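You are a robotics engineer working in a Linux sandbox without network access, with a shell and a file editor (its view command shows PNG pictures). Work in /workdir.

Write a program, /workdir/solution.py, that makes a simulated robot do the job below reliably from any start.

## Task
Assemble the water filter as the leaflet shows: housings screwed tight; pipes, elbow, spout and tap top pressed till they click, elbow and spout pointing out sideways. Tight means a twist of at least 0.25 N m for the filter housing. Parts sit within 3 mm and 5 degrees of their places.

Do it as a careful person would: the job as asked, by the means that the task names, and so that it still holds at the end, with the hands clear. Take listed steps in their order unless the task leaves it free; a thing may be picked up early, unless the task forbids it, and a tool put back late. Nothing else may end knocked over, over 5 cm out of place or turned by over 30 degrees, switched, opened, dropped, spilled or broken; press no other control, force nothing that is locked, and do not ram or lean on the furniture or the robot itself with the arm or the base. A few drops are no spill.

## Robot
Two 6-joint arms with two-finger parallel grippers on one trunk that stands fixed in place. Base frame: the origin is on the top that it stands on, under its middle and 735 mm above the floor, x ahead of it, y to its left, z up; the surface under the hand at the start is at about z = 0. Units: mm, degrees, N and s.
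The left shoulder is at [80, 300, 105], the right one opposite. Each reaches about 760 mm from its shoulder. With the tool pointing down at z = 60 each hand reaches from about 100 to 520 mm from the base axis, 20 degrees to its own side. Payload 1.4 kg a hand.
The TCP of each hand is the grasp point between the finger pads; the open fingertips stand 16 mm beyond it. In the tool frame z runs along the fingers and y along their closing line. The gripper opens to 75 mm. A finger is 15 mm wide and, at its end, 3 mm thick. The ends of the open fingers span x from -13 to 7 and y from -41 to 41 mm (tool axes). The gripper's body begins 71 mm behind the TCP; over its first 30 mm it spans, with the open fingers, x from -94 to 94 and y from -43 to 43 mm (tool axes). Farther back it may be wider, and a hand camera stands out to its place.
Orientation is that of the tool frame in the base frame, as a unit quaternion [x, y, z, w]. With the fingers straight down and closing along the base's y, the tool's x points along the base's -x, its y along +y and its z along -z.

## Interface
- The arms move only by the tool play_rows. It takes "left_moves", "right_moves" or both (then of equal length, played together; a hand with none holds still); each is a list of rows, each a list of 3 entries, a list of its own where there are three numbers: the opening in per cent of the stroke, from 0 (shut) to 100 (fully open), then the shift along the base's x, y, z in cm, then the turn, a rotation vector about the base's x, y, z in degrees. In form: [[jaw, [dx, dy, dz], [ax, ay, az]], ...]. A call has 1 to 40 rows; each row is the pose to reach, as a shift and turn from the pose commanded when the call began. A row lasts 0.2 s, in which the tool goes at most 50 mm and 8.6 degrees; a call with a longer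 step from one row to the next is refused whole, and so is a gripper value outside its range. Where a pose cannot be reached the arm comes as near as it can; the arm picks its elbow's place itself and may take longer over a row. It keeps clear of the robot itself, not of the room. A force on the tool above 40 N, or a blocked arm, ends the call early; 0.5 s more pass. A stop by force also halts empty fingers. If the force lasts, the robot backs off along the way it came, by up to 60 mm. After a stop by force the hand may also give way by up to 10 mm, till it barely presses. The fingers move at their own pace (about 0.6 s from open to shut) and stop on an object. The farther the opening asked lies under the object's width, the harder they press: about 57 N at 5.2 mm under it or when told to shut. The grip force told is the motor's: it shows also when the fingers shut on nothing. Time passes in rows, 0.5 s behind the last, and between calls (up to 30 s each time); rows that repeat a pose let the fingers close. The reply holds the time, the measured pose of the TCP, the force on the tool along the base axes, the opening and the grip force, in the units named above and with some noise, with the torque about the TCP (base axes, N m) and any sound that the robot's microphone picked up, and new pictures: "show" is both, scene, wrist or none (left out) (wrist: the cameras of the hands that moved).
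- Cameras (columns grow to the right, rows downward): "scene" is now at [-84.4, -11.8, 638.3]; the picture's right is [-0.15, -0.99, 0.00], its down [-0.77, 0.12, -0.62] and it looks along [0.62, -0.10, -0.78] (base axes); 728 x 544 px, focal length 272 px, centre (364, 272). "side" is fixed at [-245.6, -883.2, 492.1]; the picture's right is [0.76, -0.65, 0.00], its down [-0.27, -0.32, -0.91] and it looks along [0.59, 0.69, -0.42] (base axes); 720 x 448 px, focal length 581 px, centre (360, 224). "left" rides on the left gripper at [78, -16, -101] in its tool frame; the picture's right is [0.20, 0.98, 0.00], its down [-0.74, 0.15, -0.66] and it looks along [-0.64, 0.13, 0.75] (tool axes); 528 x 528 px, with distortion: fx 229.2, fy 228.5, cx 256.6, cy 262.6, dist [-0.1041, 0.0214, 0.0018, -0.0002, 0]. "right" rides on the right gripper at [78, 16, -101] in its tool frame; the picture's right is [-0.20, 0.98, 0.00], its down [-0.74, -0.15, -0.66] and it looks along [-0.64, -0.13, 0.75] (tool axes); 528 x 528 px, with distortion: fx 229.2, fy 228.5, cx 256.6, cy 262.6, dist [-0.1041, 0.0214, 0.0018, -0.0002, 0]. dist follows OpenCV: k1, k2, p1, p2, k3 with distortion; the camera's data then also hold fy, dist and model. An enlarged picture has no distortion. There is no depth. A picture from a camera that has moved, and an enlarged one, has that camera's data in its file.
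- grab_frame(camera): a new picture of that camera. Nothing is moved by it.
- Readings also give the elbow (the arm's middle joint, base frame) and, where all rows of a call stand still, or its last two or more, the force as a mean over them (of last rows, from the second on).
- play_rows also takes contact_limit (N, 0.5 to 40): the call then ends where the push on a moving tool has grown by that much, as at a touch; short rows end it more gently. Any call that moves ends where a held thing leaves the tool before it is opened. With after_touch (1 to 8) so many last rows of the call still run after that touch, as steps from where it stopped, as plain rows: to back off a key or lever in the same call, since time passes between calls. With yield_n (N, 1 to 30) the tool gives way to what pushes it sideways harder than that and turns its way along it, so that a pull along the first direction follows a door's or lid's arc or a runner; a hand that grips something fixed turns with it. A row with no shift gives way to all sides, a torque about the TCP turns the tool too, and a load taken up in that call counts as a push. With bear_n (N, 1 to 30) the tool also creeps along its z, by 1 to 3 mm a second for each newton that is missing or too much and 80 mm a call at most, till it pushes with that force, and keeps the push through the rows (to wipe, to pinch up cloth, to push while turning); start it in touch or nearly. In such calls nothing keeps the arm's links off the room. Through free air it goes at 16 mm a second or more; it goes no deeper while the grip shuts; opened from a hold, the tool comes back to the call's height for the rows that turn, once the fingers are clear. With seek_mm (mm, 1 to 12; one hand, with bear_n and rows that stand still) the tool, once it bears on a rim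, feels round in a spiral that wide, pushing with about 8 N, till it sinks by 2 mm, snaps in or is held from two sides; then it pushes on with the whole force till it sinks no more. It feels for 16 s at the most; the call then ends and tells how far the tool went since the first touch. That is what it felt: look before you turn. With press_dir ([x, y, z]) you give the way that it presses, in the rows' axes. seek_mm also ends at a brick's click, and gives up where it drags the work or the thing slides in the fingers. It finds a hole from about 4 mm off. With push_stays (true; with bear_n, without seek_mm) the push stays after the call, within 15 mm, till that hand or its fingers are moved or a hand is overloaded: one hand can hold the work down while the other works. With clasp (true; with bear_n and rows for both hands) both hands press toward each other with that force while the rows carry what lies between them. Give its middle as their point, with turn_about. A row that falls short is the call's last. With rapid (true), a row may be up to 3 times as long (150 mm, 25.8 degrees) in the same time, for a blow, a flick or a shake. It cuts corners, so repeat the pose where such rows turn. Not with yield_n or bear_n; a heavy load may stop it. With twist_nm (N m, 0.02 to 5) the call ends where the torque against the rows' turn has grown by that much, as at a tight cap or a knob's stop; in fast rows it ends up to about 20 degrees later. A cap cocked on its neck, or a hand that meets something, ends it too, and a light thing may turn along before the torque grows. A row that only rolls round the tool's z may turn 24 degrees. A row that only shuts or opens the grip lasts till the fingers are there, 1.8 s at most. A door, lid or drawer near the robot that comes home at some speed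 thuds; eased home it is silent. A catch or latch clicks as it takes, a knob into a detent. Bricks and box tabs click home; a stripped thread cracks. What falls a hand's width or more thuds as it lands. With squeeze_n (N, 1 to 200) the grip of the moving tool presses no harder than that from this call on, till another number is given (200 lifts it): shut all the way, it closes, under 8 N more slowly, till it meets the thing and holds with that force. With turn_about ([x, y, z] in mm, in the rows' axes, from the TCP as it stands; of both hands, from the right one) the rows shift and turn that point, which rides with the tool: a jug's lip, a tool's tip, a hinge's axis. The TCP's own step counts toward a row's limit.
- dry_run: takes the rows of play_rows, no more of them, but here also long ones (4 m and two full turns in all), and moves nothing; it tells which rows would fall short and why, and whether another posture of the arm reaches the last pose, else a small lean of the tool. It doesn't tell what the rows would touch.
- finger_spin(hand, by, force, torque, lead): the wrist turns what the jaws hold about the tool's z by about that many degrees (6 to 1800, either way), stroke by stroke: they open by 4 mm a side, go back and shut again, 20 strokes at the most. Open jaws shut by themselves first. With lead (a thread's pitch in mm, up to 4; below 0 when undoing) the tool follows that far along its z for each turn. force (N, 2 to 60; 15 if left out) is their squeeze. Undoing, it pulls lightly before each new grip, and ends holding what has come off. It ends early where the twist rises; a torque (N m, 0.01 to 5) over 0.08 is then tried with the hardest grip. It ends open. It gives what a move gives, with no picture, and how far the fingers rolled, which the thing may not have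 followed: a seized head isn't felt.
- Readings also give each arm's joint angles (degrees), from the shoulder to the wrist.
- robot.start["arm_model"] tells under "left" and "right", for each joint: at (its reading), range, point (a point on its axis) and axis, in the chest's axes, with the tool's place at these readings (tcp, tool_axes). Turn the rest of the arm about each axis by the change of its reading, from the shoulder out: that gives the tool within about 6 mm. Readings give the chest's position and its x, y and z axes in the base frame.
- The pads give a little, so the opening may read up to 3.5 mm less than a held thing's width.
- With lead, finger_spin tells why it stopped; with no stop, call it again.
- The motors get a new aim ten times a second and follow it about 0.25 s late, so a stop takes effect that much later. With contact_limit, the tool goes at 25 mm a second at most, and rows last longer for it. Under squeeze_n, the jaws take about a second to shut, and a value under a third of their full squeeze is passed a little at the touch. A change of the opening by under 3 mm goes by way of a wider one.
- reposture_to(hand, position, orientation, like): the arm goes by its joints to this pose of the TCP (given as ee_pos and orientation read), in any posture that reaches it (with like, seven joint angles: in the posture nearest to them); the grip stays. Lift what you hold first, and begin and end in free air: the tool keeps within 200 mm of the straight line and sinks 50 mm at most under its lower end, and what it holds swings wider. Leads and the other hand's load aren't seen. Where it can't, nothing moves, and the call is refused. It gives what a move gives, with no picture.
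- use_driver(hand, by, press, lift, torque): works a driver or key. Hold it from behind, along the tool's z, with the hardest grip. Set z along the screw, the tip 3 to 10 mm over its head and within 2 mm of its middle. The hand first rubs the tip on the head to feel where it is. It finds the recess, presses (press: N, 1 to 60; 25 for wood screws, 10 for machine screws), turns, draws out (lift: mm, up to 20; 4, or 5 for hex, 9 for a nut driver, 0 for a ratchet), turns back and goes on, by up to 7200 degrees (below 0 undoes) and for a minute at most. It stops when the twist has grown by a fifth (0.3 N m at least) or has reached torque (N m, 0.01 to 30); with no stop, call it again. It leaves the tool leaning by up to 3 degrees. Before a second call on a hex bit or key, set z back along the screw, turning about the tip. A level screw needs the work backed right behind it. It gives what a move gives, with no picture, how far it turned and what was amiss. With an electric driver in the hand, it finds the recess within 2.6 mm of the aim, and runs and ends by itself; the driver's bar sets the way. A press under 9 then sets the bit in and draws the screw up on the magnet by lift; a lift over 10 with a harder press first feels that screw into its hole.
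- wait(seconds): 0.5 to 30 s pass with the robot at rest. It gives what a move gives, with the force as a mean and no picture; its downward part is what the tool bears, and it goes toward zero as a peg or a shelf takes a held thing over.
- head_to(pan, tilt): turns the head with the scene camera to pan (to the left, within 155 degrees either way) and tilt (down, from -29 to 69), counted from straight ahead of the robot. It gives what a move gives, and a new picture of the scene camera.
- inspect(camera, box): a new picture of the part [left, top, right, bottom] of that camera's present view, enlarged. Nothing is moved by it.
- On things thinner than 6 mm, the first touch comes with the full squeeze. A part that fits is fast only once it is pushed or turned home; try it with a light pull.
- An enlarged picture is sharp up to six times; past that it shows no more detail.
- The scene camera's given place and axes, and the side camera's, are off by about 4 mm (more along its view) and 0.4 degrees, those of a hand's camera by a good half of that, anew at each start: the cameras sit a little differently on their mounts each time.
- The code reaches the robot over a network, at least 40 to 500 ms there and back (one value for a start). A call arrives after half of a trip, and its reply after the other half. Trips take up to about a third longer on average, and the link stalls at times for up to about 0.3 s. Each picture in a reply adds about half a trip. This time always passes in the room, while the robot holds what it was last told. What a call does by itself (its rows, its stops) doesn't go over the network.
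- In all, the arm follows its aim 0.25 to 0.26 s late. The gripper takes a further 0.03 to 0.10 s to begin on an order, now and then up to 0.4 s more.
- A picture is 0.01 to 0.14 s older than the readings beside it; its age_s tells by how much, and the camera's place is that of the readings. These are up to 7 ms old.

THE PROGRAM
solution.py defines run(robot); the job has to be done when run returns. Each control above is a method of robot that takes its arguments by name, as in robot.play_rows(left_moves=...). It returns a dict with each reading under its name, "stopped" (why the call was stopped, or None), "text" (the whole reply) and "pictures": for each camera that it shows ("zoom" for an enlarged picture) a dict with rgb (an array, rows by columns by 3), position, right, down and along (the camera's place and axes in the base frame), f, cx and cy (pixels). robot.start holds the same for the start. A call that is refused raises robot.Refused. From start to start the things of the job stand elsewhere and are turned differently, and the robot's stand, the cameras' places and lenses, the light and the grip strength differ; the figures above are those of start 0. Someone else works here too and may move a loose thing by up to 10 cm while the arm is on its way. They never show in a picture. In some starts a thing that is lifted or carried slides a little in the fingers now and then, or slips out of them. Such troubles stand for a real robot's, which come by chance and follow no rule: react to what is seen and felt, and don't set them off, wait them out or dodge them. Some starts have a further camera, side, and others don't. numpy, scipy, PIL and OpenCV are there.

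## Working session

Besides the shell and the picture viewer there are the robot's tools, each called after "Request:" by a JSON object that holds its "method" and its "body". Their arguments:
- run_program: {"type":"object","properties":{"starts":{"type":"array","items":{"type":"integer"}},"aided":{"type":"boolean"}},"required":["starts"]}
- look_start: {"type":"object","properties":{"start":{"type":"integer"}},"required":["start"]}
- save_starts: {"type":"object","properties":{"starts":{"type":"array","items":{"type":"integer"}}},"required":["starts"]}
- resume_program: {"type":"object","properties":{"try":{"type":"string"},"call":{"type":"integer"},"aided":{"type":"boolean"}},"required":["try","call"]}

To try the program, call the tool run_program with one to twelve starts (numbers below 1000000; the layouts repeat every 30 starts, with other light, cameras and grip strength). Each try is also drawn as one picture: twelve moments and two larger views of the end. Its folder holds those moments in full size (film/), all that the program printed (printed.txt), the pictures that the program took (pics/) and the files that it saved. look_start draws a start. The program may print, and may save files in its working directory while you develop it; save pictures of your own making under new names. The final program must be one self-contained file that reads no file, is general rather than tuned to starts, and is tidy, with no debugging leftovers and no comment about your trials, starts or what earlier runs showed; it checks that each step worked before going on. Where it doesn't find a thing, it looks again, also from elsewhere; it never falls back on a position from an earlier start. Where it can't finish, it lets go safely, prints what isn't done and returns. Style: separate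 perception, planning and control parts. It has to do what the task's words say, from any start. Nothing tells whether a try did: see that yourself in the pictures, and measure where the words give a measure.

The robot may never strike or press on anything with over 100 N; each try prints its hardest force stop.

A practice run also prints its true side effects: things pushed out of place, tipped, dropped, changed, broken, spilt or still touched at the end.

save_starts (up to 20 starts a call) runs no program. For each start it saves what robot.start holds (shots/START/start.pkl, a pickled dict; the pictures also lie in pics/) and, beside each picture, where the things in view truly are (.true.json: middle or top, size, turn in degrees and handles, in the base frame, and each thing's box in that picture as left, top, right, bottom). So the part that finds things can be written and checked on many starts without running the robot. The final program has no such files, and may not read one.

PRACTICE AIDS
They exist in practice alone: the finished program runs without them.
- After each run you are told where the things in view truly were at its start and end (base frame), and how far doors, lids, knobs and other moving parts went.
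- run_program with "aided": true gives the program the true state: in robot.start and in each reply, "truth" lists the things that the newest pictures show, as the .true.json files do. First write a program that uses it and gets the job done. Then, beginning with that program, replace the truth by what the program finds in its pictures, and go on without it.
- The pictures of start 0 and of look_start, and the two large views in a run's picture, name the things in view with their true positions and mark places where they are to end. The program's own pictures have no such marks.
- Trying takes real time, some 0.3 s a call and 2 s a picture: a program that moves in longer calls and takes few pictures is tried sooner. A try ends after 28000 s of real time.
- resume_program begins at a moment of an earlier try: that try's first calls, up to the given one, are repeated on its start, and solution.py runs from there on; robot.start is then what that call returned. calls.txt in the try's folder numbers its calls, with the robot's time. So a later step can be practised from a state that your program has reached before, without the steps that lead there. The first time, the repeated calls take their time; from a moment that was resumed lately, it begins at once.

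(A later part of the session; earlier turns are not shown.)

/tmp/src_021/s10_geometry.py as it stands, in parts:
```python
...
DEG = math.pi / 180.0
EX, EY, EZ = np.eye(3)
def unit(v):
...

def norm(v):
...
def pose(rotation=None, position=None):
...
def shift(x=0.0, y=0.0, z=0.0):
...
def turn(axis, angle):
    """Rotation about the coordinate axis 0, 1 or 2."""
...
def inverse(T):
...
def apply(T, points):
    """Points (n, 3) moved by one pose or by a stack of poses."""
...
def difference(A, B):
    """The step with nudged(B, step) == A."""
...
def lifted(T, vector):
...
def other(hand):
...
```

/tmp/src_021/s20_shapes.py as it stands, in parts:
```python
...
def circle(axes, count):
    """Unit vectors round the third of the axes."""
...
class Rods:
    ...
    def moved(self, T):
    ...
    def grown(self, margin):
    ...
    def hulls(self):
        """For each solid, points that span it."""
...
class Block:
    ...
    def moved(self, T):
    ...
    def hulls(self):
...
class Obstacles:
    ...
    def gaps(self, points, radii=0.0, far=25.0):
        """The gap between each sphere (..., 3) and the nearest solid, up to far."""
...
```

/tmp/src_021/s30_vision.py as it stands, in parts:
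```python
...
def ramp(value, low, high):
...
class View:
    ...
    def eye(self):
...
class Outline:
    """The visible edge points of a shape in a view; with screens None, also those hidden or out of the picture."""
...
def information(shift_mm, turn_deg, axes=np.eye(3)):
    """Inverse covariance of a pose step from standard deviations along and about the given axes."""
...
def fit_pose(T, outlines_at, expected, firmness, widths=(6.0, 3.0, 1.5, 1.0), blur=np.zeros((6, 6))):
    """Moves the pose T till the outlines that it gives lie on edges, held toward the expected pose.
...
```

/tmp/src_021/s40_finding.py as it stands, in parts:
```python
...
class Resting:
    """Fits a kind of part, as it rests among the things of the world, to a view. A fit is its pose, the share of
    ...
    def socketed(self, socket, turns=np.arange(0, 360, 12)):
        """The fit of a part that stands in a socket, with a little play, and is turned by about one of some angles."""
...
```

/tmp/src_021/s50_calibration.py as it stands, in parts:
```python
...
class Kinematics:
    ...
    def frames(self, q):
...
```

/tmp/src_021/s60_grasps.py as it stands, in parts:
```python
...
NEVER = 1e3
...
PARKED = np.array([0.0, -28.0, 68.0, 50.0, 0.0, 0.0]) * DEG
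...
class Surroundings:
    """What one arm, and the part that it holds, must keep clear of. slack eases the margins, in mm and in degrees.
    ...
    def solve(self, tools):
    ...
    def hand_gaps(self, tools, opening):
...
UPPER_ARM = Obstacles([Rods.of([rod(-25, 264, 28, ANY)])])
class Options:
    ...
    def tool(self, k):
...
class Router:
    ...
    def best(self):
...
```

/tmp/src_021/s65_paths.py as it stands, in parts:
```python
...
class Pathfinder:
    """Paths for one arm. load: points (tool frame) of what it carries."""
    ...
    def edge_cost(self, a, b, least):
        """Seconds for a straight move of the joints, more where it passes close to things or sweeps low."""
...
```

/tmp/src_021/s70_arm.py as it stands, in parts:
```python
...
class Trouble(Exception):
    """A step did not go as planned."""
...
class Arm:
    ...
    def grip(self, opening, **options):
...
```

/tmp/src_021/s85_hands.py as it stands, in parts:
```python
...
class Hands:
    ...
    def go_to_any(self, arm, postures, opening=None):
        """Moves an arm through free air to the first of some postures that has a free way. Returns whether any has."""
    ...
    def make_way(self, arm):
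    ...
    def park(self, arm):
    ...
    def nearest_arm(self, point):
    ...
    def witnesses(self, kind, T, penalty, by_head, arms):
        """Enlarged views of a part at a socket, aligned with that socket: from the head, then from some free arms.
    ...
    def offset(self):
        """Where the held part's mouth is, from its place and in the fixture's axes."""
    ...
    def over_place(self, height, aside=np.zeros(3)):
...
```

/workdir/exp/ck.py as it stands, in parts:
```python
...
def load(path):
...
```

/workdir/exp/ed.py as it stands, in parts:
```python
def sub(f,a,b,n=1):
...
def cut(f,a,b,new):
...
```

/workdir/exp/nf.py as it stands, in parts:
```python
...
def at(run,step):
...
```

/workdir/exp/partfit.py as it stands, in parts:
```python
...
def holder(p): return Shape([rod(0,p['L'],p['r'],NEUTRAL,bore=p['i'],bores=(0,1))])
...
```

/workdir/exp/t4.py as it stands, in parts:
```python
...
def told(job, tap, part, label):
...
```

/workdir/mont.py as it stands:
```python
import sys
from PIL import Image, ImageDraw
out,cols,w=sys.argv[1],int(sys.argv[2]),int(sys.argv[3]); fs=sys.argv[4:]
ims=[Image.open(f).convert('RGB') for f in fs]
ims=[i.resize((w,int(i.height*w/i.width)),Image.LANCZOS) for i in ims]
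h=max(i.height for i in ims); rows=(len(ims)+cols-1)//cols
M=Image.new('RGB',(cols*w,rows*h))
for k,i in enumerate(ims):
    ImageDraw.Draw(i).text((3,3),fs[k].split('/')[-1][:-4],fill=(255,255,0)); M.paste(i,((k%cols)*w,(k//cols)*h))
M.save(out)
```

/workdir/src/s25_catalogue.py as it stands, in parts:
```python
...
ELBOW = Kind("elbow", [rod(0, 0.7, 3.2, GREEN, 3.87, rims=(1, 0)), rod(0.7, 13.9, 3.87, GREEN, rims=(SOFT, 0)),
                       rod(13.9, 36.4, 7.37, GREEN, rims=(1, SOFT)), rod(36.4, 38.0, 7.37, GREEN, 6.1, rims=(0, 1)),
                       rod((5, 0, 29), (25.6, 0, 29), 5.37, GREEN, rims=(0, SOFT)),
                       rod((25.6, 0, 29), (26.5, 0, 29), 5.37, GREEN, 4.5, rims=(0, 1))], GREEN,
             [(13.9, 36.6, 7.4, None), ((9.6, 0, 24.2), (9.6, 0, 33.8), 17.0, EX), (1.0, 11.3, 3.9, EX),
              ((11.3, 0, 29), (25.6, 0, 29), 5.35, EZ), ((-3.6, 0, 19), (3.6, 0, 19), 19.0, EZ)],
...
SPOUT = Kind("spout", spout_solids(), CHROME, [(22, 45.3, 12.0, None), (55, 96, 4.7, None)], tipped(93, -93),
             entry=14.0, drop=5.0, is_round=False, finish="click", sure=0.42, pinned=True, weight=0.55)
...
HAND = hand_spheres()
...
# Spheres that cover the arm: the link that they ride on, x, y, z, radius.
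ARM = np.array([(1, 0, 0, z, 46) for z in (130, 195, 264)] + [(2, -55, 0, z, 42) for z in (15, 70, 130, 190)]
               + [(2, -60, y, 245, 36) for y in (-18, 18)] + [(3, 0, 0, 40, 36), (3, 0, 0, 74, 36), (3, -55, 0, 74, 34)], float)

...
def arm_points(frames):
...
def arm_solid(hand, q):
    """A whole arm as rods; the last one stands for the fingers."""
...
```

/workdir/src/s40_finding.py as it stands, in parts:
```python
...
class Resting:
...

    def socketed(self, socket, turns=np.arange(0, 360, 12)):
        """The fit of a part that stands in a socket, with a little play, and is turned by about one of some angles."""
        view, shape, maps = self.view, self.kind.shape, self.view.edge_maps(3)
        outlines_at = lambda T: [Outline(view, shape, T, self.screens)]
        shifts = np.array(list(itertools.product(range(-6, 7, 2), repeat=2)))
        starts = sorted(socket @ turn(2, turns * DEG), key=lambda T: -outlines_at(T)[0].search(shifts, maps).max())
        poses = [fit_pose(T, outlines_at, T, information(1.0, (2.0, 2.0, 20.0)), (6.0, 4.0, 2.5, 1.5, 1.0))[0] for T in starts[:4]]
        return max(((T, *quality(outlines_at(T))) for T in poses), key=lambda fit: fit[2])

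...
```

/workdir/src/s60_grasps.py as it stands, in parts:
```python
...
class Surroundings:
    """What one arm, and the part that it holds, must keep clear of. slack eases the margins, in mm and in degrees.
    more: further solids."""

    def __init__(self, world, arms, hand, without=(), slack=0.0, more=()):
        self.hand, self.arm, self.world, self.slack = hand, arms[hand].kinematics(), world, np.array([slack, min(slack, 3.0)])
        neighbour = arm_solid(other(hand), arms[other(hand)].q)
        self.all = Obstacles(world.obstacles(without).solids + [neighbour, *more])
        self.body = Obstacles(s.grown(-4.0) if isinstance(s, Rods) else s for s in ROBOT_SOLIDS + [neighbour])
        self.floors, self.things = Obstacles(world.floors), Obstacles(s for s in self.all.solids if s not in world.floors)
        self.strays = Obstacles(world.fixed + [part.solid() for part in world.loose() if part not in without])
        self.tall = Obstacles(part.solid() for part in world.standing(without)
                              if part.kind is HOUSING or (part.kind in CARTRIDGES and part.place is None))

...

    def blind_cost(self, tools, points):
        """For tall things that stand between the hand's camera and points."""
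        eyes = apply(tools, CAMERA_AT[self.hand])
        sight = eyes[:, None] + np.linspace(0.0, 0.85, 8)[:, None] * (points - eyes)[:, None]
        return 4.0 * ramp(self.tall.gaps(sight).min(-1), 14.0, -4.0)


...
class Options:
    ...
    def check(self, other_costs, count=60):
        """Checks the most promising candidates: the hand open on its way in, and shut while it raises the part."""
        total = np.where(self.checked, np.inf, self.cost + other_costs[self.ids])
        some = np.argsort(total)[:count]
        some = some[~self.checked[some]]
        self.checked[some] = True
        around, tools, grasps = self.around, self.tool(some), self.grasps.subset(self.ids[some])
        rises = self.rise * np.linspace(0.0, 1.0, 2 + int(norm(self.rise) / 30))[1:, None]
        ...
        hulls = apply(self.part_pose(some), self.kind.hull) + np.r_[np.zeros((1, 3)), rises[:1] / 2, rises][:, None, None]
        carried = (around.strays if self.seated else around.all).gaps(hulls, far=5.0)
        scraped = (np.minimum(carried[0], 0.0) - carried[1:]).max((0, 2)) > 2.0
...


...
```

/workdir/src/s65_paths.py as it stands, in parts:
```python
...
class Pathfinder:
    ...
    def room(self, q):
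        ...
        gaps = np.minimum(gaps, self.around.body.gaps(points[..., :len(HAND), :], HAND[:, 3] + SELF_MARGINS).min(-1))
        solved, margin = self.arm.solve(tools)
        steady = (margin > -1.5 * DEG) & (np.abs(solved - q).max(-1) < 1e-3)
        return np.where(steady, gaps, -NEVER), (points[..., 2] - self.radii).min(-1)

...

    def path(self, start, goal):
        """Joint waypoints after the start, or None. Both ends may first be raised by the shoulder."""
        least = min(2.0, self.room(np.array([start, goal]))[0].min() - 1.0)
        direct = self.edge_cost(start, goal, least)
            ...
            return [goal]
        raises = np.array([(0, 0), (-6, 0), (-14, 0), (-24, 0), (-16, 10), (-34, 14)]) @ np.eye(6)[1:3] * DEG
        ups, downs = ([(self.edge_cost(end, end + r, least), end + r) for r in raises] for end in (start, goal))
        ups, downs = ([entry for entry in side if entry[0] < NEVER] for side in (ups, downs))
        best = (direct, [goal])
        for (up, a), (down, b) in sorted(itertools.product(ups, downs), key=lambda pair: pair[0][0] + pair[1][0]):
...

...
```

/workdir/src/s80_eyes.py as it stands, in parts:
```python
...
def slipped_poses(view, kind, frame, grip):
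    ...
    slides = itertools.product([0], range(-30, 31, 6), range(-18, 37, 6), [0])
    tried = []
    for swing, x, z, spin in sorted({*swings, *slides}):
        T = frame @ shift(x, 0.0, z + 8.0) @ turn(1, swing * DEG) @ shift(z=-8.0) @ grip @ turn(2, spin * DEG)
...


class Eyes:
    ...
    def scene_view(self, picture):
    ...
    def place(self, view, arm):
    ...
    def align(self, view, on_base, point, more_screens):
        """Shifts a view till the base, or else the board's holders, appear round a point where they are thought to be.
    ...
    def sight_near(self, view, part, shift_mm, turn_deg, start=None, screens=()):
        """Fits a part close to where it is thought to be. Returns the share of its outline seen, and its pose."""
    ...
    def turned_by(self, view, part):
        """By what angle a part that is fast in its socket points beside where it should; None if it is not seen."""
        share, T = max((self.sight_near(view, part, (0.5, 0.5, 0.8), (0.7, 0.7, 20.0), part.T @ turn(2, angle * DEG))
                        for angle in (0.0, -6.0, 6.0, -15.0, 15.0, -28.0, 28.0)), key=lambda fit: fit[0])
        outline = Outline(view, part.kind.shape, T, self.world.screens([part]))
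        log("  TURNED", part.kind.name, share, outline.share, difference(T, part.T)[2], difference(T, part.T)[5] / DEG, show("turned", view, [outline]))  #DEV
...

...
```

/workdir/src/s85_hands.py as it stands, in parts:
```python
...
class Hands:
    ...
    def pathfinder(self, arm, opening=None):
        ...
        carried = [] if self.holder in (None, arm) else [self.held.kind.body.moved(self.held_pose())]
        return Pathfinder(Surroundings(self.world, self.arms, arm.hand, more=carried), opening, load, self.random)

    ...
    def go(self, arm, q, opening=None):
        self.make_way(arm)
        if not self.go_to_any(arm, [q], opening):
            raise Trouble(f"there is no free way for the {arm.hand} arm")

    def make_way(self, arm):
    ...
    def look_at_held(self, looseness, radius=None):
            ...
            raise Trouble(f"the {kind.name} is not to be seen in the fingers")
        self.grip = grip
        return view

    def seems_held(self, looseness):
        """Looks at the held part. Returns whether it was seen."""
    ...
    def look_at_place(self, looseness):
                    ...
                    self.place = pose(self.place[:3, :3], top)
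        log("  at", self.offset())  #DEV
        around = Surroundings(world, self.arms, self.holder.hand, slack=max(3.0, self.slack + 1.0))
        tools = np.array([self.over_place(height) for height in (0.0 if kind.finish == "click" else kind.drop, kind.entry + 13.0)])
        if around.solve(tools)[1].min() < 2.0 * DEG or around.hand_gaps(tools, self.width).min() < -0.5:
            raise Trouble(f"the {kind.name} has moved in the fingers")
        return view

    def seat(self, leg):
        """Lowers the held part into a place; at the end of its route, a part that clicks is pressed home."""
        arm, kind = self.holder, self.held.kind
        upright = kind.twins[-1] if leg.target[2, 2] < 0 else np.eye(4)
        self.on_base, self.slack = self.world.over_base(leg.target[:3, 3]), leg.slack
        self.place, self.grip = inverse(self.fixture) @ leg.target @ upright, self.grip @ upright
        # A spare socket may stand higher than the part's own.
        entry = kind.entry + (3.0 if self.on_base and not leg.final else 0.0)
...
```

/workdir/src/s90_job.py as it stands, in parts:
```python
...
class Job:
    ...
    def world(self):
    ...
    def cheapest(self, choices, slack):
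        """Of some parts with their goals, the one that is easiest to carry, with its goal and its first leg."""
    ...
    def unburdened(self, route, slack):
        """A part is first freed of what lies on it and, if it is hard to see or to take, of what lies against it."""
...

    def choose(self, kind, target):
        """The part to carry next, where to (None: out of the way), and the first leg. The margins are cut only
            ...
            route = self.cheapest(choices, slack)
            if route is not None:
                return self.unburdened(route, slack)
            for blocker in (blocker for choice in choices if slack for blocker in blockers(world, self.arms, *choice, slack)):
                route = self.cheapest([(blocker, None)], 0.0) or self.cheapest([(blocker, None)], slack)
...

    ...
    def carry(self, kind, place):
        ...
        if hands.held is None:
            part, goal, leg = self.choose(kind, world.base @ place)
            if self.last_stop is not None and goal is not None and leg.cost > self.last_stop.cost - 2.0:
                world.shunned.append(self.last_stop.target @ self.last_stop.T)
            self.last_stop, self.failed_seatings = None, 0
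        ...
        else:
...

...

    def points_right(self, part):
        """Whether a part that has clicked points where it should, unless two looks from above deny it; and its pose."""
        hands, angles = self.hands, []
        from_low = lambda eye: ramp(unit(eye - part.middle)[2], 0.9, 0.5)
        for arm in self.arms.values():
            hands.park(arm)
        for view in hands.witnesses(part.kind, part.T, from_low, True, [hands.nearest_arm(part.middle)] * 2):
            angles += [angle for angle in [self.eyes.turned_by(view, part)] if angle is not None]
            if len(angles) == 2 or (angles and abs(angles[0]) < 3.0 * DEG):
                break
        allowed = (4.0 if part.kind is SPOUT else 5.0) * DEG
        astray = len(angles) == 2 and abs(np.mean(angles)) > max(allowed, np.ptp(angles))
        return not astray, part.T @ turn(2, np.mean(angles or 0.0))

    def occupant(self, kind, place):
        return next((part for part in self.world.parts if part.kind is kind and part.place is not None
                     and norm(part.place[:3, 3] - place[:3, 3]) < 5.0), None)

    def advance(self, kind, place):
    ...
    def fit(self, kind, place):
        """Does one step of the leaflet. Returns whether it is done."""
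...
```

```bash
cd /workdir; sed -n 17,27p runs/021_start47/log.txt | cut -c1-150; ls runs/021_start47 runs/021_start47/pics | head -40 | tr '\n' ' '; sed -n 53,57p runs/021_start47/calls.txt | cut -c1-200; ls runs/021_start47/ck | head -3; sed -n 290,304p runs/019_start17/log.txt | cut -c1-140
```

```text
  search [388.0 38.9 26.1] missing (trim ring) #23 [call 50 t 136 cpu 35 mem 327]
   look prior 0.09 -35.47 ()
   not there False #24
   look prior 0.04 -58.28 ()
   not there False #25
   examined trim ring (0.00 0.00) moved [0.00 0.00 0.00] 0.00
   TEXT 55 (the left forearm leant on something, up to 12 N stopped in row 8 (left hand): the arm was blocked (forearm on something outside); the comm
 TROUBLE the left arm was stopped: stopped in row 8 (left hand): the arm was blocked (forearm on something outside); the commanded pose is now the mea
STEP 0 seal ring [call 56 t 153 cpu 36 mem 327]
  leg right 2.62 final tilt 0 > 1 w 59.00 at [273.0 -416.1 22.0] [call 58 t 160 cpu 37 mem 327]
   look prior 0.88 234.95 ((0.88 235.27))
runs/021_start47: calls.txt ck dbg film film.png log.txt pics printed.txt solution.py  runs/021_start47/pics: 000_left.json 000_left.png 000_right.json 000_right.png 000_scene.json 000_scene.png 000_side.json 000_side.png 007_scene.json 007_scene.png 008_scene.json 008_scene.png 009_zoom.json 009_zoom.png 010_zoom.json 010_zoom.png 011_zoom.json 011_zoom.png 012_zoom.json 012_zoom.png 013_zoom.json 013_zoom.png 014_zoom.json 014_zoom.png 015_zoom.json 015_zoom.png 016_zoom.json 016_zoom.png 53 149.3 s play_rows
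54 149.5 s inspect
55 151.8 s play_rows
56 152.6 s reposture_to
57 158.9 s play_rows
1055.pkl
115.pkl
144.pkl
   tiles #117
survey (hous[395,175,74]0.55 hous[537,62,73]0.52 elbo[376,-462,18]0.81 link[418,-684,17]0.71 link[180,-256,17]0.65 tap[436,-262,22]0.68 spou
   slipped? (0.12 0.12 0.06 0.06 0.00 -0.01 -0.00 0.08)
   held 0.12 [5.79 -0.01 2.14] [-0.08 -0.46 0.11] #125
  onward 7.00 stop [145.0 71.6 0.00] [0.00 0.00 1.00]
   TEXT 285 (the left forearm leant on something, up to 10 N)
   slipped? (0.05 0.05 -0.01 -0.01 0.04 0.01 0.02 -0.02)
   held 0.05 [4.02 -1.87 -0.19] [-1.36 -2.64 1.34] #126
   glide [-2.69 -3.65 21.2] dq [0.71 -1.81 -2.36 -2.93 -3.03 0.94]
   drift [-0.71 1.81 2.36 -2.93 -3.03 0.94] [-0.60 1.70 1.92 -2.81 -2.99 0.89]
   glide [-7.33 -9.01 25.8] dq [0.25 -2.00 -2.53 -2.75 -4.97 1.43]
  leg left 18.36 stop tilt 38 > 53 w 32.00 at [613.2 409.7 11.3] [call 292 t 593 cpu 123 mem 328]
   TEXT 293 (the left forearm leant on something, up to 28 N stopped in row 6 (left hand): the arm was blocked (forearm on something outside
 TROUBLE the left arm was stopped: stopped in row 6 (left hand): the arm was blocked (forearm on something outside); the commanded pose is n
   tiles #127
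```

```bash
cd /workdir/exp; cat > wall.py <<'E'
from nf import *
job=at('021_start47',0); W=job.world
print('board',W.board[:3,3])
a=job.arms['left']; print(a.q/DEG, a.reply['left_elbow'] if hasattr(a,'reply') and a.reply else None)
S=Surroundings(W,job.arms,'left'); f=S.arm.frames(a.q); P=arm_points(f)
print(np.c_[P,ARM[:,4],S.all.gaps(P,ARM[:,4])])
print('joint3',f[2][:3,3],'joint4',f[3][:3,3])
E
python3 wall.py; cd ..; python3 mont.py v/m.png 2 700 runs/021_start47/pics/000_side.png runs/021_start47/pics/007_scene.png
```

```text
board [ 351.7 -191.    12. ]
[-43.5 -26.9 134.   36.7 -16.5  47.9] [-9.6, 367.4, 340.2]
[[ 30.1 329.7 221.8  46.   25. ]
 [  8.5 349.8 279.7  46.   25. ]
 [-14.4 371.1 341.2  46.   17. ]
 [  7.  349.6 389.4  42.   25. ]
 [ 45.  313.1 373.4  42.   25. ]
 [ 86.4 273.3 356.   42.   25. ]
 [127.8 233.6 338.5  42.   25. ]
 [154.2 183.1 327.1  36.   25. ]
 [179.2 209.  327.5  36.   25. ]
 [183.9 179.9 295.   36.   25. ]
 [198.6 166.1 267.6  36.   25. ]
 [230.2 135.  300.1  34.   25. ]]
joint3 [-14.4 371.1 341.2] joint4 [166.7 196.1 327.3]
```

View /workdir/v/m.png

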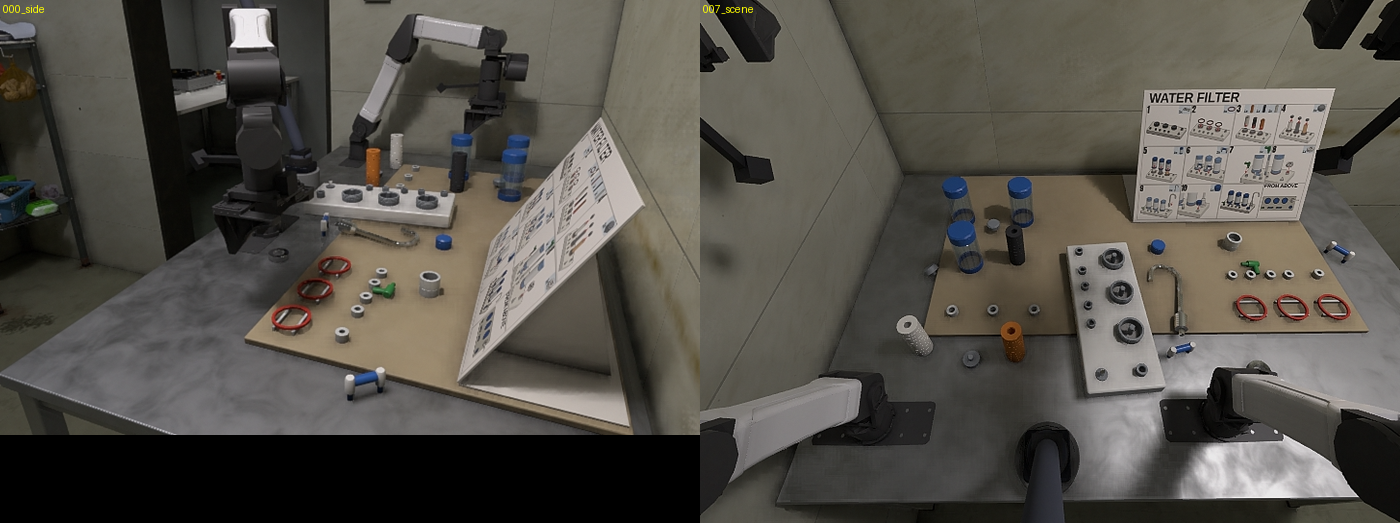

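```bash
cd /workdir; awk '/^STEP 16/,/^STEP 17/' runs/021_start20/log.txt | grep -v "glide\|push\|sight 0" | cut -c1-175 | head -40; grep -n "def search" -A12 src/s30_vision.py; grep -n "class Outline" -A32 src/s30_vision.py
```

```text
STEP 16 spout [call 753 t 1517 cpu 129 mem 314]
  leg right 30.28 stop tilt 34 > 60 w 24.00 at [431.1 -397.2 31.7] [call 753 t 1517 cpu 131 mem 467]
   look prior 0.17 -24.49 ((0.59 65.68) (0.36 18.63))
   examined spout (1.39) moved [-19.5 47.1 -1.31] 168.50
   gripped 8.80 of 9.40
   slipped? (0.19 0.15 0.14 0.12 0.09 0.08 0.10 0.10)
   held 0.19 [-0.01 1.09 2.37] [4.00 -1.25 -0.34] #228
  onward 4.64 final [376.6 -234.0 46.1] [0.00 0.00 1.00]
   slipped? (0.16 0.22 0.17 0.12 0.08 0.08 0.08 0.08)
   held 0.22 [1.01 0.28 -3.32] [0.56 2.19 -0.46] #229
  at [0.46 -3.38 24.0]
   slipped? (0.21 0.21 0.16 0.13 0.01 0.06 0.03 0.11)
   held 0.21 [0.50 0.09 -0.18] [0.07 -0.49 -0.15] #230
  at [0.02 -1.13 18.9]
   head cost 1.67
   hand costs [0.21 0.39 0.97 1.00]
   aligned 0.43 21.22 [3.38 4.49 6.41] [0.89 -0.06 -0.12]
   TWICE spout 0.15 0.32 along 4.60 [-1.83 -2.33 -5.39] [-1.36 0.96 0.44] #231
  entered [0.55 0.82 16.7] of 14.00
   TEXT 774 (heard: snap)
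  down [-0.00 -0.29 5.35]
   head cost 0.52
   aligned 0.74 206.69 [0.36 -0.69 -0.63] [0.18 0.15 -0.25]
  TURNED spout 0.31 0.98 -0.81 -2.87 #232
   hand costs [0.05 0.11 0.13 0.19]
   aligned 0.61 118.61 [-0.42 0.50 2.07] [-0.23 0.46 -0.28]
  TURNED spout 0.25 1.00 0.17 1.49 #233
   hand costs [0.04 0.07 0.07 0.08]
   aligned 0.73 174.86 [0.35 -1.38 0.90] [-0.18 0.19 -0.41]
  TURNED spout 0.22 1.00 -0.12 -1.95 #234
STEP 17 tap top [call 789 t 1623 cpu 138 mem 467]
255:    def search(self, shifts, maps):
256-        """The score on a view's edge maps for each shift (pixels) of the whole outline."""
257-        if len(self) < 4:
258-            return np.zeros(len(shifts))
259-        bins = np.round(np.arctan2(self.normals[:, 1], self.normals[:, 0]) / math.pi * BINS).astype(np.int32) % BINS
260-        width, height = self.view.size
261-        x, y = (np.round(self.pixels[:, k]).astype(np.int32) + np.round(shifts[:, k, None]).astype(np.int32)
262-                for k in (0, 1))
263-        found = maps.reshape(-1)[(bins * height + y.clip(0, height - 1)) * width + x.clip(0, width - 1)]
264-        found[(x < 0) | (x >= width) | (y < 0) | (y >= height)] = 60
265-        return self.rate(found) / 255
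266-
267-
170:class Outline:
171-    """The visible edge points of a shape in a view; with screens None, also those hidden or out of the picture."""
172-
173-    def __init__(self, view, shape, T, screens=(), spacing=5.0):
174-        size = view.pixel_size(apply(T, shape.middle))
175-        step = 2.0 ** (round(2 * math.log2(np.clip(spacing * size, 0.7, 8.0))) / 2)
176-        local, tangents, outward, tints, bounds = shape.outline(apply(inverse(T), view.eye), step)
177-        points, R = apply(T, local), T[:3, :3]
178-        around = view.project(points[:, None] + 0.1 * np.r_[np.zeros((1, 3)), np.eye(3)])
179-        pixels, slopes = around[:, 0], (around[:, 1:] - around[:, :1]) / 0.1
180-        along = np.einsum("nk,nkj->nj", tangents @ R.T, slopes)
181-        normals = unit(np.c_[along[:, 1], -along[:, 0]])
182-        pull = np.einsum("nkj,nj->nk", slopes, normals)
183-        flip = np.where(np.sum(pull * (outward @ R.T), 1) < 0, -1.0, 1.0)[:, None]
184-        weights = np.clip(norm(along) * size, 0.15, 1.0)
185-        keep = (points - view.eye) @ view.T[:3, 2] > 10.0
186-        if screens is not None:
187-            keep &= view.inside(pixels)
188-            keep[keep] = ~view.hidden(points[keep] + 1.5 * unit(view.eye - points[keep]), screens)
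189-        self.view, self.size, self.step = view, size, step
190-        self.share = weights[keep].sum() / max(weights.sum(), 1e-6)
191-        self.local, self.points, self.pixels = local[keep], points[keep], pixels[keep]
192-        self.normals, self.pull = (normals * flip)[keep], (pull * flip)[keep]
193-        in_shadow = np.select([tints == WHITE, tints == ORANGE], [NEUTRAL, ANY], tints)
194-        tints = np.where(norm(points - view.eye) < 140.0, in_shadow, tints)
195-        self.tints, self.bounds, self.weights = tints[keep], bounds[keep], weights[keep]
196-
197-    def __len__(self):
198-        return len(self.pixels)
199-
200-    def edges(self, span):
201-        """Edge crests along each normal within span pixels: offsets and how far they can be trusted."""
202-        shiny = (self.tints == CHROME) & self.bounds
```

```bash
cd /workdir; cat > /tmp/e1.py <<'E'
import sys; sys.path.insert(0,'/workdir/exp')
from ed import *
f='s60_grasps.py'
sub(f,'''    more: further solids."""

    def __init__(self, world, arms, hand, without=(), slack=0.0, more=()):''','''    more: further solids. other_joints: how the other arm stands."""

    def __init__(self, world, arms, hand, without=(), slack=0.0, more=(), other_joints=PARKED):''')
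sub(f,"arm_solid(other(hand), arms[other(hand)].q)","arm_solid(other(hand), other_joints)")
sub(f,'''    def blind_cost(self''','''    def load_gaps(self, q, points):
        """The room between the points of a carried part and the arm's own upper link."""
        return UPPER_ARM.gaps(apply(inverse(self.arm.frames(q)[1]), points), 16.0).min(-1) + 2.0 * self.slack[0]

    def blind_cost(self''')
sub(f,'''        carried = (around.strays''','''        gaps = np.minimum(gaps, around.load_gaps(q[[0, -1]], hulls[[0, -1]]).min(0))
        carried = (around.strays''')
f='s65_paths.py'
sub(f,'''        solved, margin = self.arm.solve(tools)
''','''        if len(self.points) > len(HAND):
            gaps = np.minimum(gaps, self.around.load_gaps(q, points[..., len(HAND):, :]))
        solved, margin = self.arm.solve(tools)
''')
sub(f,'''    def path(self, start, goal):
        """Joint waypoints after the start, or None. Both ends may first be raised by the shoulder."""
''','''    def escapes(self, q, least):
        """Postures over a given one, with the costs of the moves to them: raised by the shoulder, or else by a shift."""
        raised = q + np.array([(0, 0), (-6, 0), (-14, 0), (-24, 0), (-16, 10), (-34, 14)]) @ np.eye(6)[1:3] * DEG
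        free = lambda postures: [(cost, p) for p in postures if (cost := self.edge_cost(q, p, least)) < NEVER]
        found = free(raised)
        if len(found) < 4:
            shifts = np.r_[np.outer((35.0, 80.0, 130.0), EZ), 50.0 * circle(np.eye(3), 6) + 50.0 * EZ]
            found += free(self.arm.solve(lifted(self.arm.tool(q), shifts))[0])
        return found

    def path(self, start, goal):
        """Joint waypoints after the start, or None."""
''')
cut(f,"        raises = np.array([(0, 0), (-6","        best = (direct","        ups, downs = self.escapes(start, least), self.escapes(goal, least)\n")
f='s25_catalogue.py'
sub(f,"ARM = np.array([(1, 0, 0, z, 46) for z in (130, 195, 264)] + [(2, -55, 0, z, 42) for z in (15, 70, 130, 190)]\n",
 "ARM = np.array([(1, 0, 0, z, 46) for z in (130, 195)] + [(1, 0, y, 264, 50) for y in (-28, 28)]\n               + [(2, -55, 0, z, 42) for z in (15, 70, 130, 190)]\n")
f='s85_hands.py'
sub(f,'''        return Pathfinder(Surroundings(self.world, self.arms, arm.hand, more=carried), opening, load, self.random)''',
'''        around = Surroundings(self.world, self.arms, arm.hand, more=carried, other_joints=self.arms[other(arm.hand)].q)
        return Pathfinder(around, opening, load, self.random)''')
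sub(f,'''        self.make_way(arm)
        if not self.go_to_any(arm, [q], opening):
            raise Trouble(f"there is no free way for the {arm.hand} arm")
''','''        """Moves an arm to a posture, if need be by way of the parked one, where the fingers can be set freely."""
        self.make_way(arm)
        if not self.go_to_any(arm, [q], opening):
            log("   by way of parking")  #DEV
            self.park(arm)
            arm.grip(opening)
            if not self.go_to_any(arm, [q], opening):
                raise Trouble(f"there is no free way for the {arm.hand} arm")
''')
sub(f,'''        log("  at", self.offset())  #DEV
        around = Surroundings(world, self.arms, self.holder.hand, slack=max(3.0, self.slack + 1.0))
        tools = np.array([self.over_place(height) for height in (0.0 if kind.finish == "click" else kind.drop, kind.entry + 13.0)])
        if around.solve(tools)[1].min() < 2.0 * DEG or around.hand_gaps(tools, self.width).min() < -0.5:
            raise Trouble(f"the {kind.name} has moved in the fingers")
        return view
''','''        log("  at", self.offset())  #DEV
        self.check_way_in()
        return view

    def check_way_in(self):
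        """Makes sure that the part, as it now lies in the fingers, can still go straight into its place."""
        kind, arm = self.held.kind, self.holder
        around = Surroundings(self.world, self.arms, arm.hand, slack=max(3.0, self.slack + 1.0))
        lowest = 0.0 if kind.finish == "click" else kind.drop
        tools = np.array([self.over_place(height) for height in (lowest, kind.entry + 13.0)])
        if (around.solve(tools)[1].min() < 2.0 * DEG or around.hand_gaps(tools, self.width).min() < -0.5
                or norm(difference(tools[0], arm.tool)[3:]) > 40 * DEG):
            raise Trouble(f"the {kind.name} has moved in the fingers")
''')
sub(f,'''                self.grip = grip
                return

''','''                self.grip = grip
                return self.check_way_in()

''')
f='s90_job.py'
sub(f,'''            if route is not None:
                return self.unburdened(route, slack)
''','''            if route is not None and self.is_setback(route):
                eased = self.cheapest(choices, slack + 2.0)
                route = eased if eased is not None and eased[2].cost < route[2].cost - 3.0 else route
            if route is not None:
                return self.unburdened(route, slack)
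''')
sub(f,'''    def choose(self, kind''','''    def is_setback(self, route):
        """Whether the last stop has not made the way to the place any shorter."""
        return self.last_stop is not None and route[1] is not None and route[2].cost > self.last_stop.cost - 2.0

    def choose(self, kind''')
sub(f,'''            part, goal, leg = self.choose(kind, world.base @ place)
            if self.last_stop is not None and goal is not None and leg.cost > self.last_stop.cost - 2.0:
''','''            part, goal, leg = route = self.choose(kind, world.base @ place)
            if self.is_setback(route):
''')
cut(f,"    def points_right(self","    def occupant",'''    def points_right(self, part):
        """Whether a part that has clicked points where it should, unless looks from above deny it; and its pose."""
        hands, angles = self.hands, []
        from_low = lambda eye: ramp(unit(eye - part.middle)[2], 0.9, 0.5)
        for arm in self.arms.values():
            hands.park(arm)
        for view in hands.witnesses(part.kind, part.T, from_low, True, [hands.nearest_arm(part.middle)] * 3):
            angles += [angle for angle in [self.eyes.turned_by(view, part)] if angle is not None]
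            sizes = np.abs(angles) / DEG
            if len(sizes) == 3 or (len(sizes) == 2 and np.ptp(sizes) < 3.0) or (len(sizes) == 1 and sizes[0] < 2.7):
                break
        if not angles:
            return True, part.T
        size = np.median(np.abs(angles))
        typical = min(angles, key=lambda angle: abs(abs(angle) - size))
        return size < (3.8 if len(angles) > 1 else 8.0) * DEG, part.T @ turn(2, typical)

''')
f='s80_eyes.py'
sub(f,'''    tried = []
    for swing, x, z, spin in sorted({*swings, *slides}):''','''    spins = itertools.product((-6, 0, 6), (-4, 4), (-4, 4), () if kind.is_round else range(0, 360, 15))
    tried = []
    for swing, x, z, spin in sorted({*swings, *slides, *spins}):''')
cut(f,"        share, T = max((self.sight_near(view, part, (0.5, 0.5, 0.8)","        outline = Outline(view, part.kind.shape, T, self","""        resting = Resting(view, part.kind, self.world, [part])
        T, share, _ = max((resting.socketed(part.T, turns, information((0.5, 0.5, 0.8), (0.7, 0.7, 20.0)))
                           for turns in (np.arange(-6, 7, 4), np.arange(12, 350, 6))), key=lambda fit: fit[2])
""")
f='s40_finding.py'
sub(f,"def socketed(self, socket, turns=np.arange(0, 360, 12)):","def socketed(self, socket, turns=np.arange(0, 360, 12), firmness=information(1.0, (2.0, 2.0, 20.0))):")
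sub(f,"fit_pose(T, outlines_at, T, information(1.0, (2.0, 2.0, 20.0)), (6.0","fit_pose(T, outlines_at, T, firmness, (6.0")
E
python3 /tmp/e1.py; cd exp; python3 nf2.py 2>&1 | grep -v "^   (" | head -9; grep -n "def lifted" -A6 ../src/s10_geometry.py; grep -n "def circle" -A5 ../src/*.py; grep -h "TURNED" ../runs/021_start*/log.txt | awk '{printf "%s %s %s %s | ", substr($2,1,2),$3,$5,$6}'
```

```text
021_start25 15 right 1.951602712770161 True
 start all 25.0 arm 17.1 body 25.0 margin 19.0 dq 0.000 q [ -9.7 -20.7 139.2  69.   -2.9  20.8]
 goal all 9.7 arm 25.0 body 25.0 margin 18.7 dq 0.000 q [ 41.1   1.8 111.1  69.3  -3.1  49.9]
 path True
021_start47 13 right 4.236288079219809 True
 start all 23.9 arm 25.0 body 25.0 margin 11.5 dq 0.000 q [-31.2  -3.1 136.5  76.5 -23.8  36. ]
 goal all 2.6 arm 25.0 body 25.0 margin 16.3 dq 0.000 q [  82.6  -10.   132.7   51.5   38.9 -101.7]
 path True
Traceback (most recent call last):
89:def lifted(T, vector):
90-    return pose(T[..., :3, :3], T[..., :3, 3] + vector)
91-
92-
93-def angle_between(a, b):
94-    return np.arccos(np.clip(np.sum(unit(a) * unit(b), -1), -1.0, 1.0))
95-
../src/s20_shapes.py:12:def circle(axes, count):
../src/s20_shapes.py-13-    """Unit vectors round the third of the axes."""
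../src/s20_shapes.py-14-    t = (np.arange(count) + 0.5) * 2 * math.pi / count
../src/s20_shapes.py-15-    return np.c_[np.cos(t), np.sin(t)] @ axes[:, :2].T
../src/s20_shapes.py-16-
../src/s20_shapes.py-17-
el 0.67 0.72 -1.54 | sp 0.31 -0.81 -2.87 | sp 0.25 0.17 1.49 | sp 0.22 -0.12 -1.95 | el 0.64 0.52 0.04 | sp 0.40 -0.31 -1.49 | el 0.70 1.25 -0.96 | sp 0.53 -0.29 -1.32 | el 0.70 1.19 -0.08 | el 0.68 1.14 -5.68 | el 0.50 0.68 -4.13 | sp 0.60 0.51 -0.04 | el 0.59 0.26 -0.69 | sp 0.53 0.05 -0.01 | el 0.75 0.16 6.25 | el 0.59 -1.24 6.97 | el 0.74 0.96 -1.96 | sp 0.58 1.16 3.66 | sp 0.46 -0.24 -2.16 | el 0.71 -0.36 -1.44 | sp 0.55 1.09 -1.38 | el 0.64 0.68 -1.18 | el 0.66 0.47 -0.37 | sp 0.47 -0.06 -0.64 | el 0.67 1.18 -0.32 | sp 0.52 0.03 0.82 | el 0.73 0.69 0.19 | sp 0.59 0.38 -0.40 | 
```

```bash
cd /workdir; ls runs/021_start20/pics | tail -5 | tr '\n' ' '; cat runs/021_start20/pics/$(ls runs/021_start20/pics | grep zoom.json | tail -1) | tr -d ' \n' | cut -c1-600; echo; sed -n '/^class View/,/def project/p' src/s30_vision.py; grep -n "def covered" -A14 src/s30_vision.py; grep -n "def hidden" -A6 src/s30_vision.py
```

```text
980_zoom.png 981_zoom.json 981_zoom.png 982_zoom.json 982_zoom.png {"position":[-84.9,-11.0,637.4],"right":[-0.1449,-0.9894,0.0],"down":[-0.7802,0.1142,-0.6151],"along":[0.6086,-0.0891,-0.7885],"f":2134.1,"cx":-128.0,"cy":366.7,"age_s":0.092}

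class View:
    """One picture with its camera. T (camera to world) may be replaced by a better estimate."""

    def __init__(self, picture, white=(1.0, 1.0, 1.0)):
        self.rgb = np.ascontiguousarray(picture["rgb"])
        u, _, vt = np.linalg.svd(np.stack([picture["right"], picture["down"], picture["along"]], 1))
        self.told = pose(u @ vt, picture["position"])
        self.T = self.told.copy()
        self.f = np.array([picture["f"], picture.get("fy", picture["f"])], float)
        self.centre = np.array([picture["cx"], picture["cy"]], float) - 0.5
        self.dist = np.asarray(picture.get("dist", np.zeros(5)), float)
        self.size = np.array(self.rgb.shape[1::-1])
        self.white = np.asarray(white, np.float32)
        self.screens, self.blur = [], 1.0
        self._made = {}

    @property
    def eye(self):
        return self.T[:3, 3]

    def halved(self):
        """The same view with half as many pixels each way."""
        half = copy.copy(self)
        half.size, half.f, half.centre, half._made = self.size // 2, self.f / 2, (self.centre - 0.5) / 2, {}
        half.rgb = cv2.resize(self.rgb[:half.size[1] * 2, :half.size[0] * 2], tuple(half.size.tolist()),
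                              interpolation=cv2.INTER_AREA)
        half.blur = 0.6
        return half

    def project(self, points):
84:    def covered(self, solids, grow=2):
85-        """The mask of the pixels in which solids appear."""
86-        mask = np.zeros(self.rgb.shape[:2], np.uint8)
87-        for hull in (hull for solid in solids for hull in solid.hulls()):
88-            if ((hull - self.eye) @ self.T[:3, 2]).min() > 5.0:
89-                cv2.fillConvexPoly(mask, cv2.convexHull(self.project(hull).clip(-9e3, 9e3).round().astype(np.int32)), 1)
90-        return cv2.dilate(mask, np.ones((2 * grow + 1,) * 2, np.uint8)) > 0
91-
92-    def made(self, key, make):
93-        if key not in self._made:
94-            self._made[key] = make()
95-        return self._made[key]
96-
97-    def release(self, name):
98-        self._made = {key: value for key, value in self._made.items() if key[0] != name}
77:    def hidden(self, points, screens=()):
78-        """Which points are behind the robot (self.screens) or behind further solids."""
79-        out = np.zeros(len(points), bool)
80-        for screen in list(self.screens) + list(screens):
81-            out |= screen.hide(points, self.eye)
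82-        return out
83-
```

```bash
cd /workdir/exp; cat > tb.py <<'E'
from nf import *
import json,glob,time
from PIL import Image
import s80_eyes
s80_eyes.show=lambda *a,**k:''
s80_eyes.log=lambda *a,**k:print('     ',*[round(x,2) if isinstance(x,float) else x for x in a])
def pics(run):
    fs=sorted(glob.glob(f'/workdir/runs/{run}/pics/*_zoom.json'),key=lambda f:int(os.path.basename(f).split('_')[0]))
    return [(f,json.load(open(f))) for f in fs]
def pic(f,j): return dict(j,rgb=np.array(Image.open(f[:-4]+'png').convert('RGB')))
if __name__=='__main__':
  for s in sys.argv[1:]:
    run=f'021_start{s}'
    for step,kind in ((15,ELBOW),(17,SPOUT)):
        try: job=at(run,step)
        except Exception: continue
        W=job.world; E=job.eyes
        for a in job.arms.values(): a.q=PARKED
        part=[p for p in W.parts if p.kind is kind and p.place is not None]
        if not part: continue
        part=part[0]; mid=apply(part.T,0.8*kind.shape.middle); best=None
        for f,j in pics(run):
            if norm(np.array(j['position'])-E.head.told[:3,3])<15:
                w,h=Image.open(f[:-4]+'png').size
                d=np.array(j['along'])+np.array(j['right'])*(w/2-j['cx'])/j['f']+np.array(j['down'])*(h/2-j['cy'])/j['f']
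                if norm(np.cross(unit(d),mid-j['position']))<22: best=(f,j)
        if best is None: print(s,kind.name,'no pic'); continue
        v=E.scene_view(pic(*best)); ok=E.align(v,True,part.T[:3,3],[kind.shape.opaque.moved(part.T).grown(2.0)]); t=time.time()
        a=E.turned_by(v,part); print(s,kind.name,os.path.basename(best[0]),ok,a and round(a/DEG,1),round(time.time()-t,1),'s')
E
python3 tb.py 20 22 24 25 26 29 41 47 2>&1 | grep -v aligned
```

```text
        TURNED elbow 0.68 0.87 0.46 -1.63 
20 elbow 769_zoom.json True -1.6 0.3 s
        TURNED spout 0.52 0.98 1.13 174.66 
20 spout 837_zoom.json True 174.7 0.4 s
        TURNED elbow 0.68 0.87 0.66 -1.71 
22 elbow 740_zoom.json True -1.7 0.3 s
        TURNED spout 0.12 0.97 0.6 114.94 
22 spout 788_zoom.json True None 0.4 s
        TURNED elbow 0.69 0.86 0.29 -5.86 
24 elbow 744_zoom.json True -5.9 0.3 s
        TURNED spout 0.6 0.98 1.31 -0.23 
24 spout 841_zoom.json True -0.2 0.4 s
        TURNED elbow 0.59 0.94 0.04 -0.79 
25 elbow 684_zoom.json True -0.8 0.3 s
        TURNED spout 0.53 1.0 0.6 0.08 
25 spout 734_zoom.json True 0.1 0.4 s
        TURNED elbow 0.74 0.84 0.58 -2.11 
26 elbow 757_zoom.json True -2.1 0.3 s
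        TURNED spout 0.57 0.98 1.0 3.64 
26 spout 809_zoom.json True 3.6 0.4 s
        TURNED elbow 0.68 0.87 0.37 -0.49 
29 elbow 902_zoom.json True -0.5 0.3 s
        TURNED spout 0.56 0.97 0.79 -116.3 
29 spout 953_zoom.json True -116.3 0.4 s
        TURNED elbow 0.66 0.87 0.82 -0.9 
41 elbow 786_zoom.json True -0.9 0.3 s
        TURNED spout 0.52 0.98 0.6 0.98 
41 spout 917_zoom.json True 1.0 0.4 s
        TURNED elbow 0.73 0.86 0.5 0.21 
47 elbow 784_zoom.json True 0.2 0.3 s
        TURNED spout 0.6 1.0 0.53 -0.39 
47 spout 1114_zoom.json True -0.4 0.3 s
```

```bash
cd /workdir; awk '/^STEP 16/,/^STEP 17/' runs/021_start29/log.txt | grep "leg\|onward\|TURNED\|head cost\|snap" | cut -c1-120; for r in runs/020_start* runs/021_start*; do echo "$(basename $r) $(grep -m1 '^survey' $r/log.txt | grep -o 'spou[^ ]*') $(awk '/^STEP 16/,/^STEP 17/' $r/log.txt | grep -m1 'leg ' | grep -o 'at \[[^]]*\]') $(awk '/^STEP 16/,/^STEP 17/' $r/log.txt | grep -m1 'examined spout' | cut -c18-80)"; done; ls shots | tr '\n' ' '; python3 - <<'E'
import json,glob
for s in (23,28):
    for f in glob.glob(f'/workdir/shots/{s}/pics/*.true.json'):
        t=json.load(open(f)); t=t if isinstance(t,list) else t.get('things',t)
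        print(s,f.split('/')[-1],[ {k:e[k] for k in e if k!='box'} for e in t if 'spout' in e['name']])
E
```

```text
  leg right 15.16 stop tilt 30 > 3 w 24.00 at [380.7 -355.0 38.2] [call 860 t 1873 cpu 110 mem 462]
  leg right 11.77 final tilt 14 > 75 w 9.40 at [380.8 -357.6 37.7] [call 862 t 1882 cpu 110 mem 462]
  leg right 11.56 final tilt 31 > 60 w 24.00 at [382.0 -355.9 33.8] [call 865 t 1894 cpu 111 mem 462]
  onward 3.89 final [376.3 -230.7 45.9] [-0.01 -0.01 1.00]
   head cost 2.04
   TEXT 887 (heard: snap)
   head cost 0.52
  TURNED spout 0.47 0.98 -0.06 -0.64 #259
020_start0 spou[535,-57,22]0.58 at [534.8 -56.9 21.7]  (1.31) moved [1.81 -0.49 -1.05] 0.50
020_start1 spou[390,-172,28]0.54 at [390.2 -171.5 27.7]  (1.25) moved [-3.39 0.27 -0.10] 3.64
020_start10 spou[510,127,21]0.63 at [509.7 127.4 21.5]  (1.52) moved [-1.09 1.57 -0.06] 0.66
020_start11 spou[393,-316,23]0.44 at [393.0 -316.3 23.0]  (1.33) moved [0.30 -1.10 -0.18] 2.41
020_start12 spou[153,495,34]0.52 at [389.6 -389.8 21.7]  (0.00 0.00) moved [0.00 0.00 0.00] 0.00
020_start13 spou[467,-264,21]0.54 at [467.4 -263.8 20.8]  (1.63) moved [-0.14 1.81 -0.51] 0.78
020_start16 spou[501,127,21]0.48 at [500.8 126.7 21.2]  (1.33) moved [0.10 -1.05 0.65] 0.37
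020_start17 spou[299,-252,21]0.46 at [299.3 -252.0 20.8]  (1.55) moved [-2.03 -1.69 -0.48] 4.66
020_start18 spou[226,0,17]0.58 at [225.7 0.22 17.2]  (1.20) moved [3.11 1.76 -2.03] 11.51
020_start19 spou[484,-186,21]0.50 at [484.2 -185.7 21.1]  (0.00 1.30) moved [-0.82 -2.17 0.67] 0.71
020_start3 spou[385,-652,17]0.53 at [384.8 -651.6 17.2]  (1.37) moved [2.65 -2.00 -2.81] 2.42
020_start7 spou[405,-185,29]0.48 at [405.1 -185.5 28.6]  (1.18) moved [2.42 -1.48 0.64] 1.69
021_start20 spou[431,-397,32]0.52 at [431.1 -397.2 31.7]  (1.39) moved [-19.5 47.1 -1.31] 168.50
021_start21 spou[437,-533,22]0.53 at [437.2 -533.4 21.5]  (1.22) moved [-0.75 0.76 -0.99] 2.61
021_start22 spou[355,-500,16]0.63 at [145.7 -61.2 9.84]  (1.27) moved [0.78 -1.33 0.78] 6.89
021_start23 spou[136,594,32]0.50   (0.00 0.00) moved [0.00 0.00 0.00] 0.00
021_start24 spou[412,-328,18]0.58 at [411.7 -328.1 18.4]  (1.26) moved [0.60 -3.01 0.65] 8.76
021_start25 spou[151,-521,31]0.56 at [150.7 -521.5 30.8]  (1.32) moved [-1.85 8.13 -20.7] 46.91
021_start26 spou[170,-78,9]0.70 at [169.6 -78.0 9.22]  (1.41) moved [-2.68 0.72 4.94] 12.00
021_start27 spou[390,-234,23]0.56 at [389.5 -233.9 23.2]  (1.39) moved [6.53 -3.28 -3.16] 14.93
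021_start28 spou[255,-167,81]0.38) at [249.7 -152.1 49.4]  (0.00 0.00) moved [0.00 0.00 0.00] 0.00
021_start29 spou[381,-355,38]0.46 at [380.7 -355.0 38.2]  (1.36) moved [0.17 -2.64 -0.52] 10.26
021_start41 spou[390,-314,23]0.40) at [391.0 -316.8 22.5]  (0.97) moved [1.79 -0.08 2.12] 4.57
021_start47 spou[302,-245,21]0.49 at [302.0 -244.8 20.6]  (1.49) moved [-1.32 -3.14 2.00] 2.52
0 1 10 11 12 13 14 15 16 17 18 19 2 3 4 5 6 7 8 9 
```

```bash
cd /workdir; ls runs/021_start29/pics | grep png | sort -n | tail -28 | tr '\n' ' '; ls runs/021_start29/film; python3 mont.py v/m.png 3 480 runs/021_start29/pics/953_zoom.png runs/021_start29/dbg/259.jpg runs/021_start29/pics/$(ls runs/021_start29/pics | grep png | sort -n | tail -1)
```

```text
869_zoom.png 871_zoom.png 873_zoom.png 882_zoom.png 887_zoom.png 890_zoom.png 892_zoom.png 902_zoom.png 904_zoom.png 909_zoom.png 911_zoom.png 913_zoom.png 919_zoom.png 921_zoom.png 924_zoom.png 926_zoom.png 932_zoom.png 934_zoom.png 937_zoom.png 940_zoom.png 953_zoom.png 955_zoom.png 960_zoom.png 962_zoom.png 964_zoom.png 973_zoom.png 974_zoom.png 975_zoom.png 00_0s.png
01_68s.png
02_143s.png
03_215s.png
04_344s.png
05_526s.png
06_801s.png
07_1043s.png
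08_1225s.png
09_1441s.png
10_1642s.png
11_1978s.png
```

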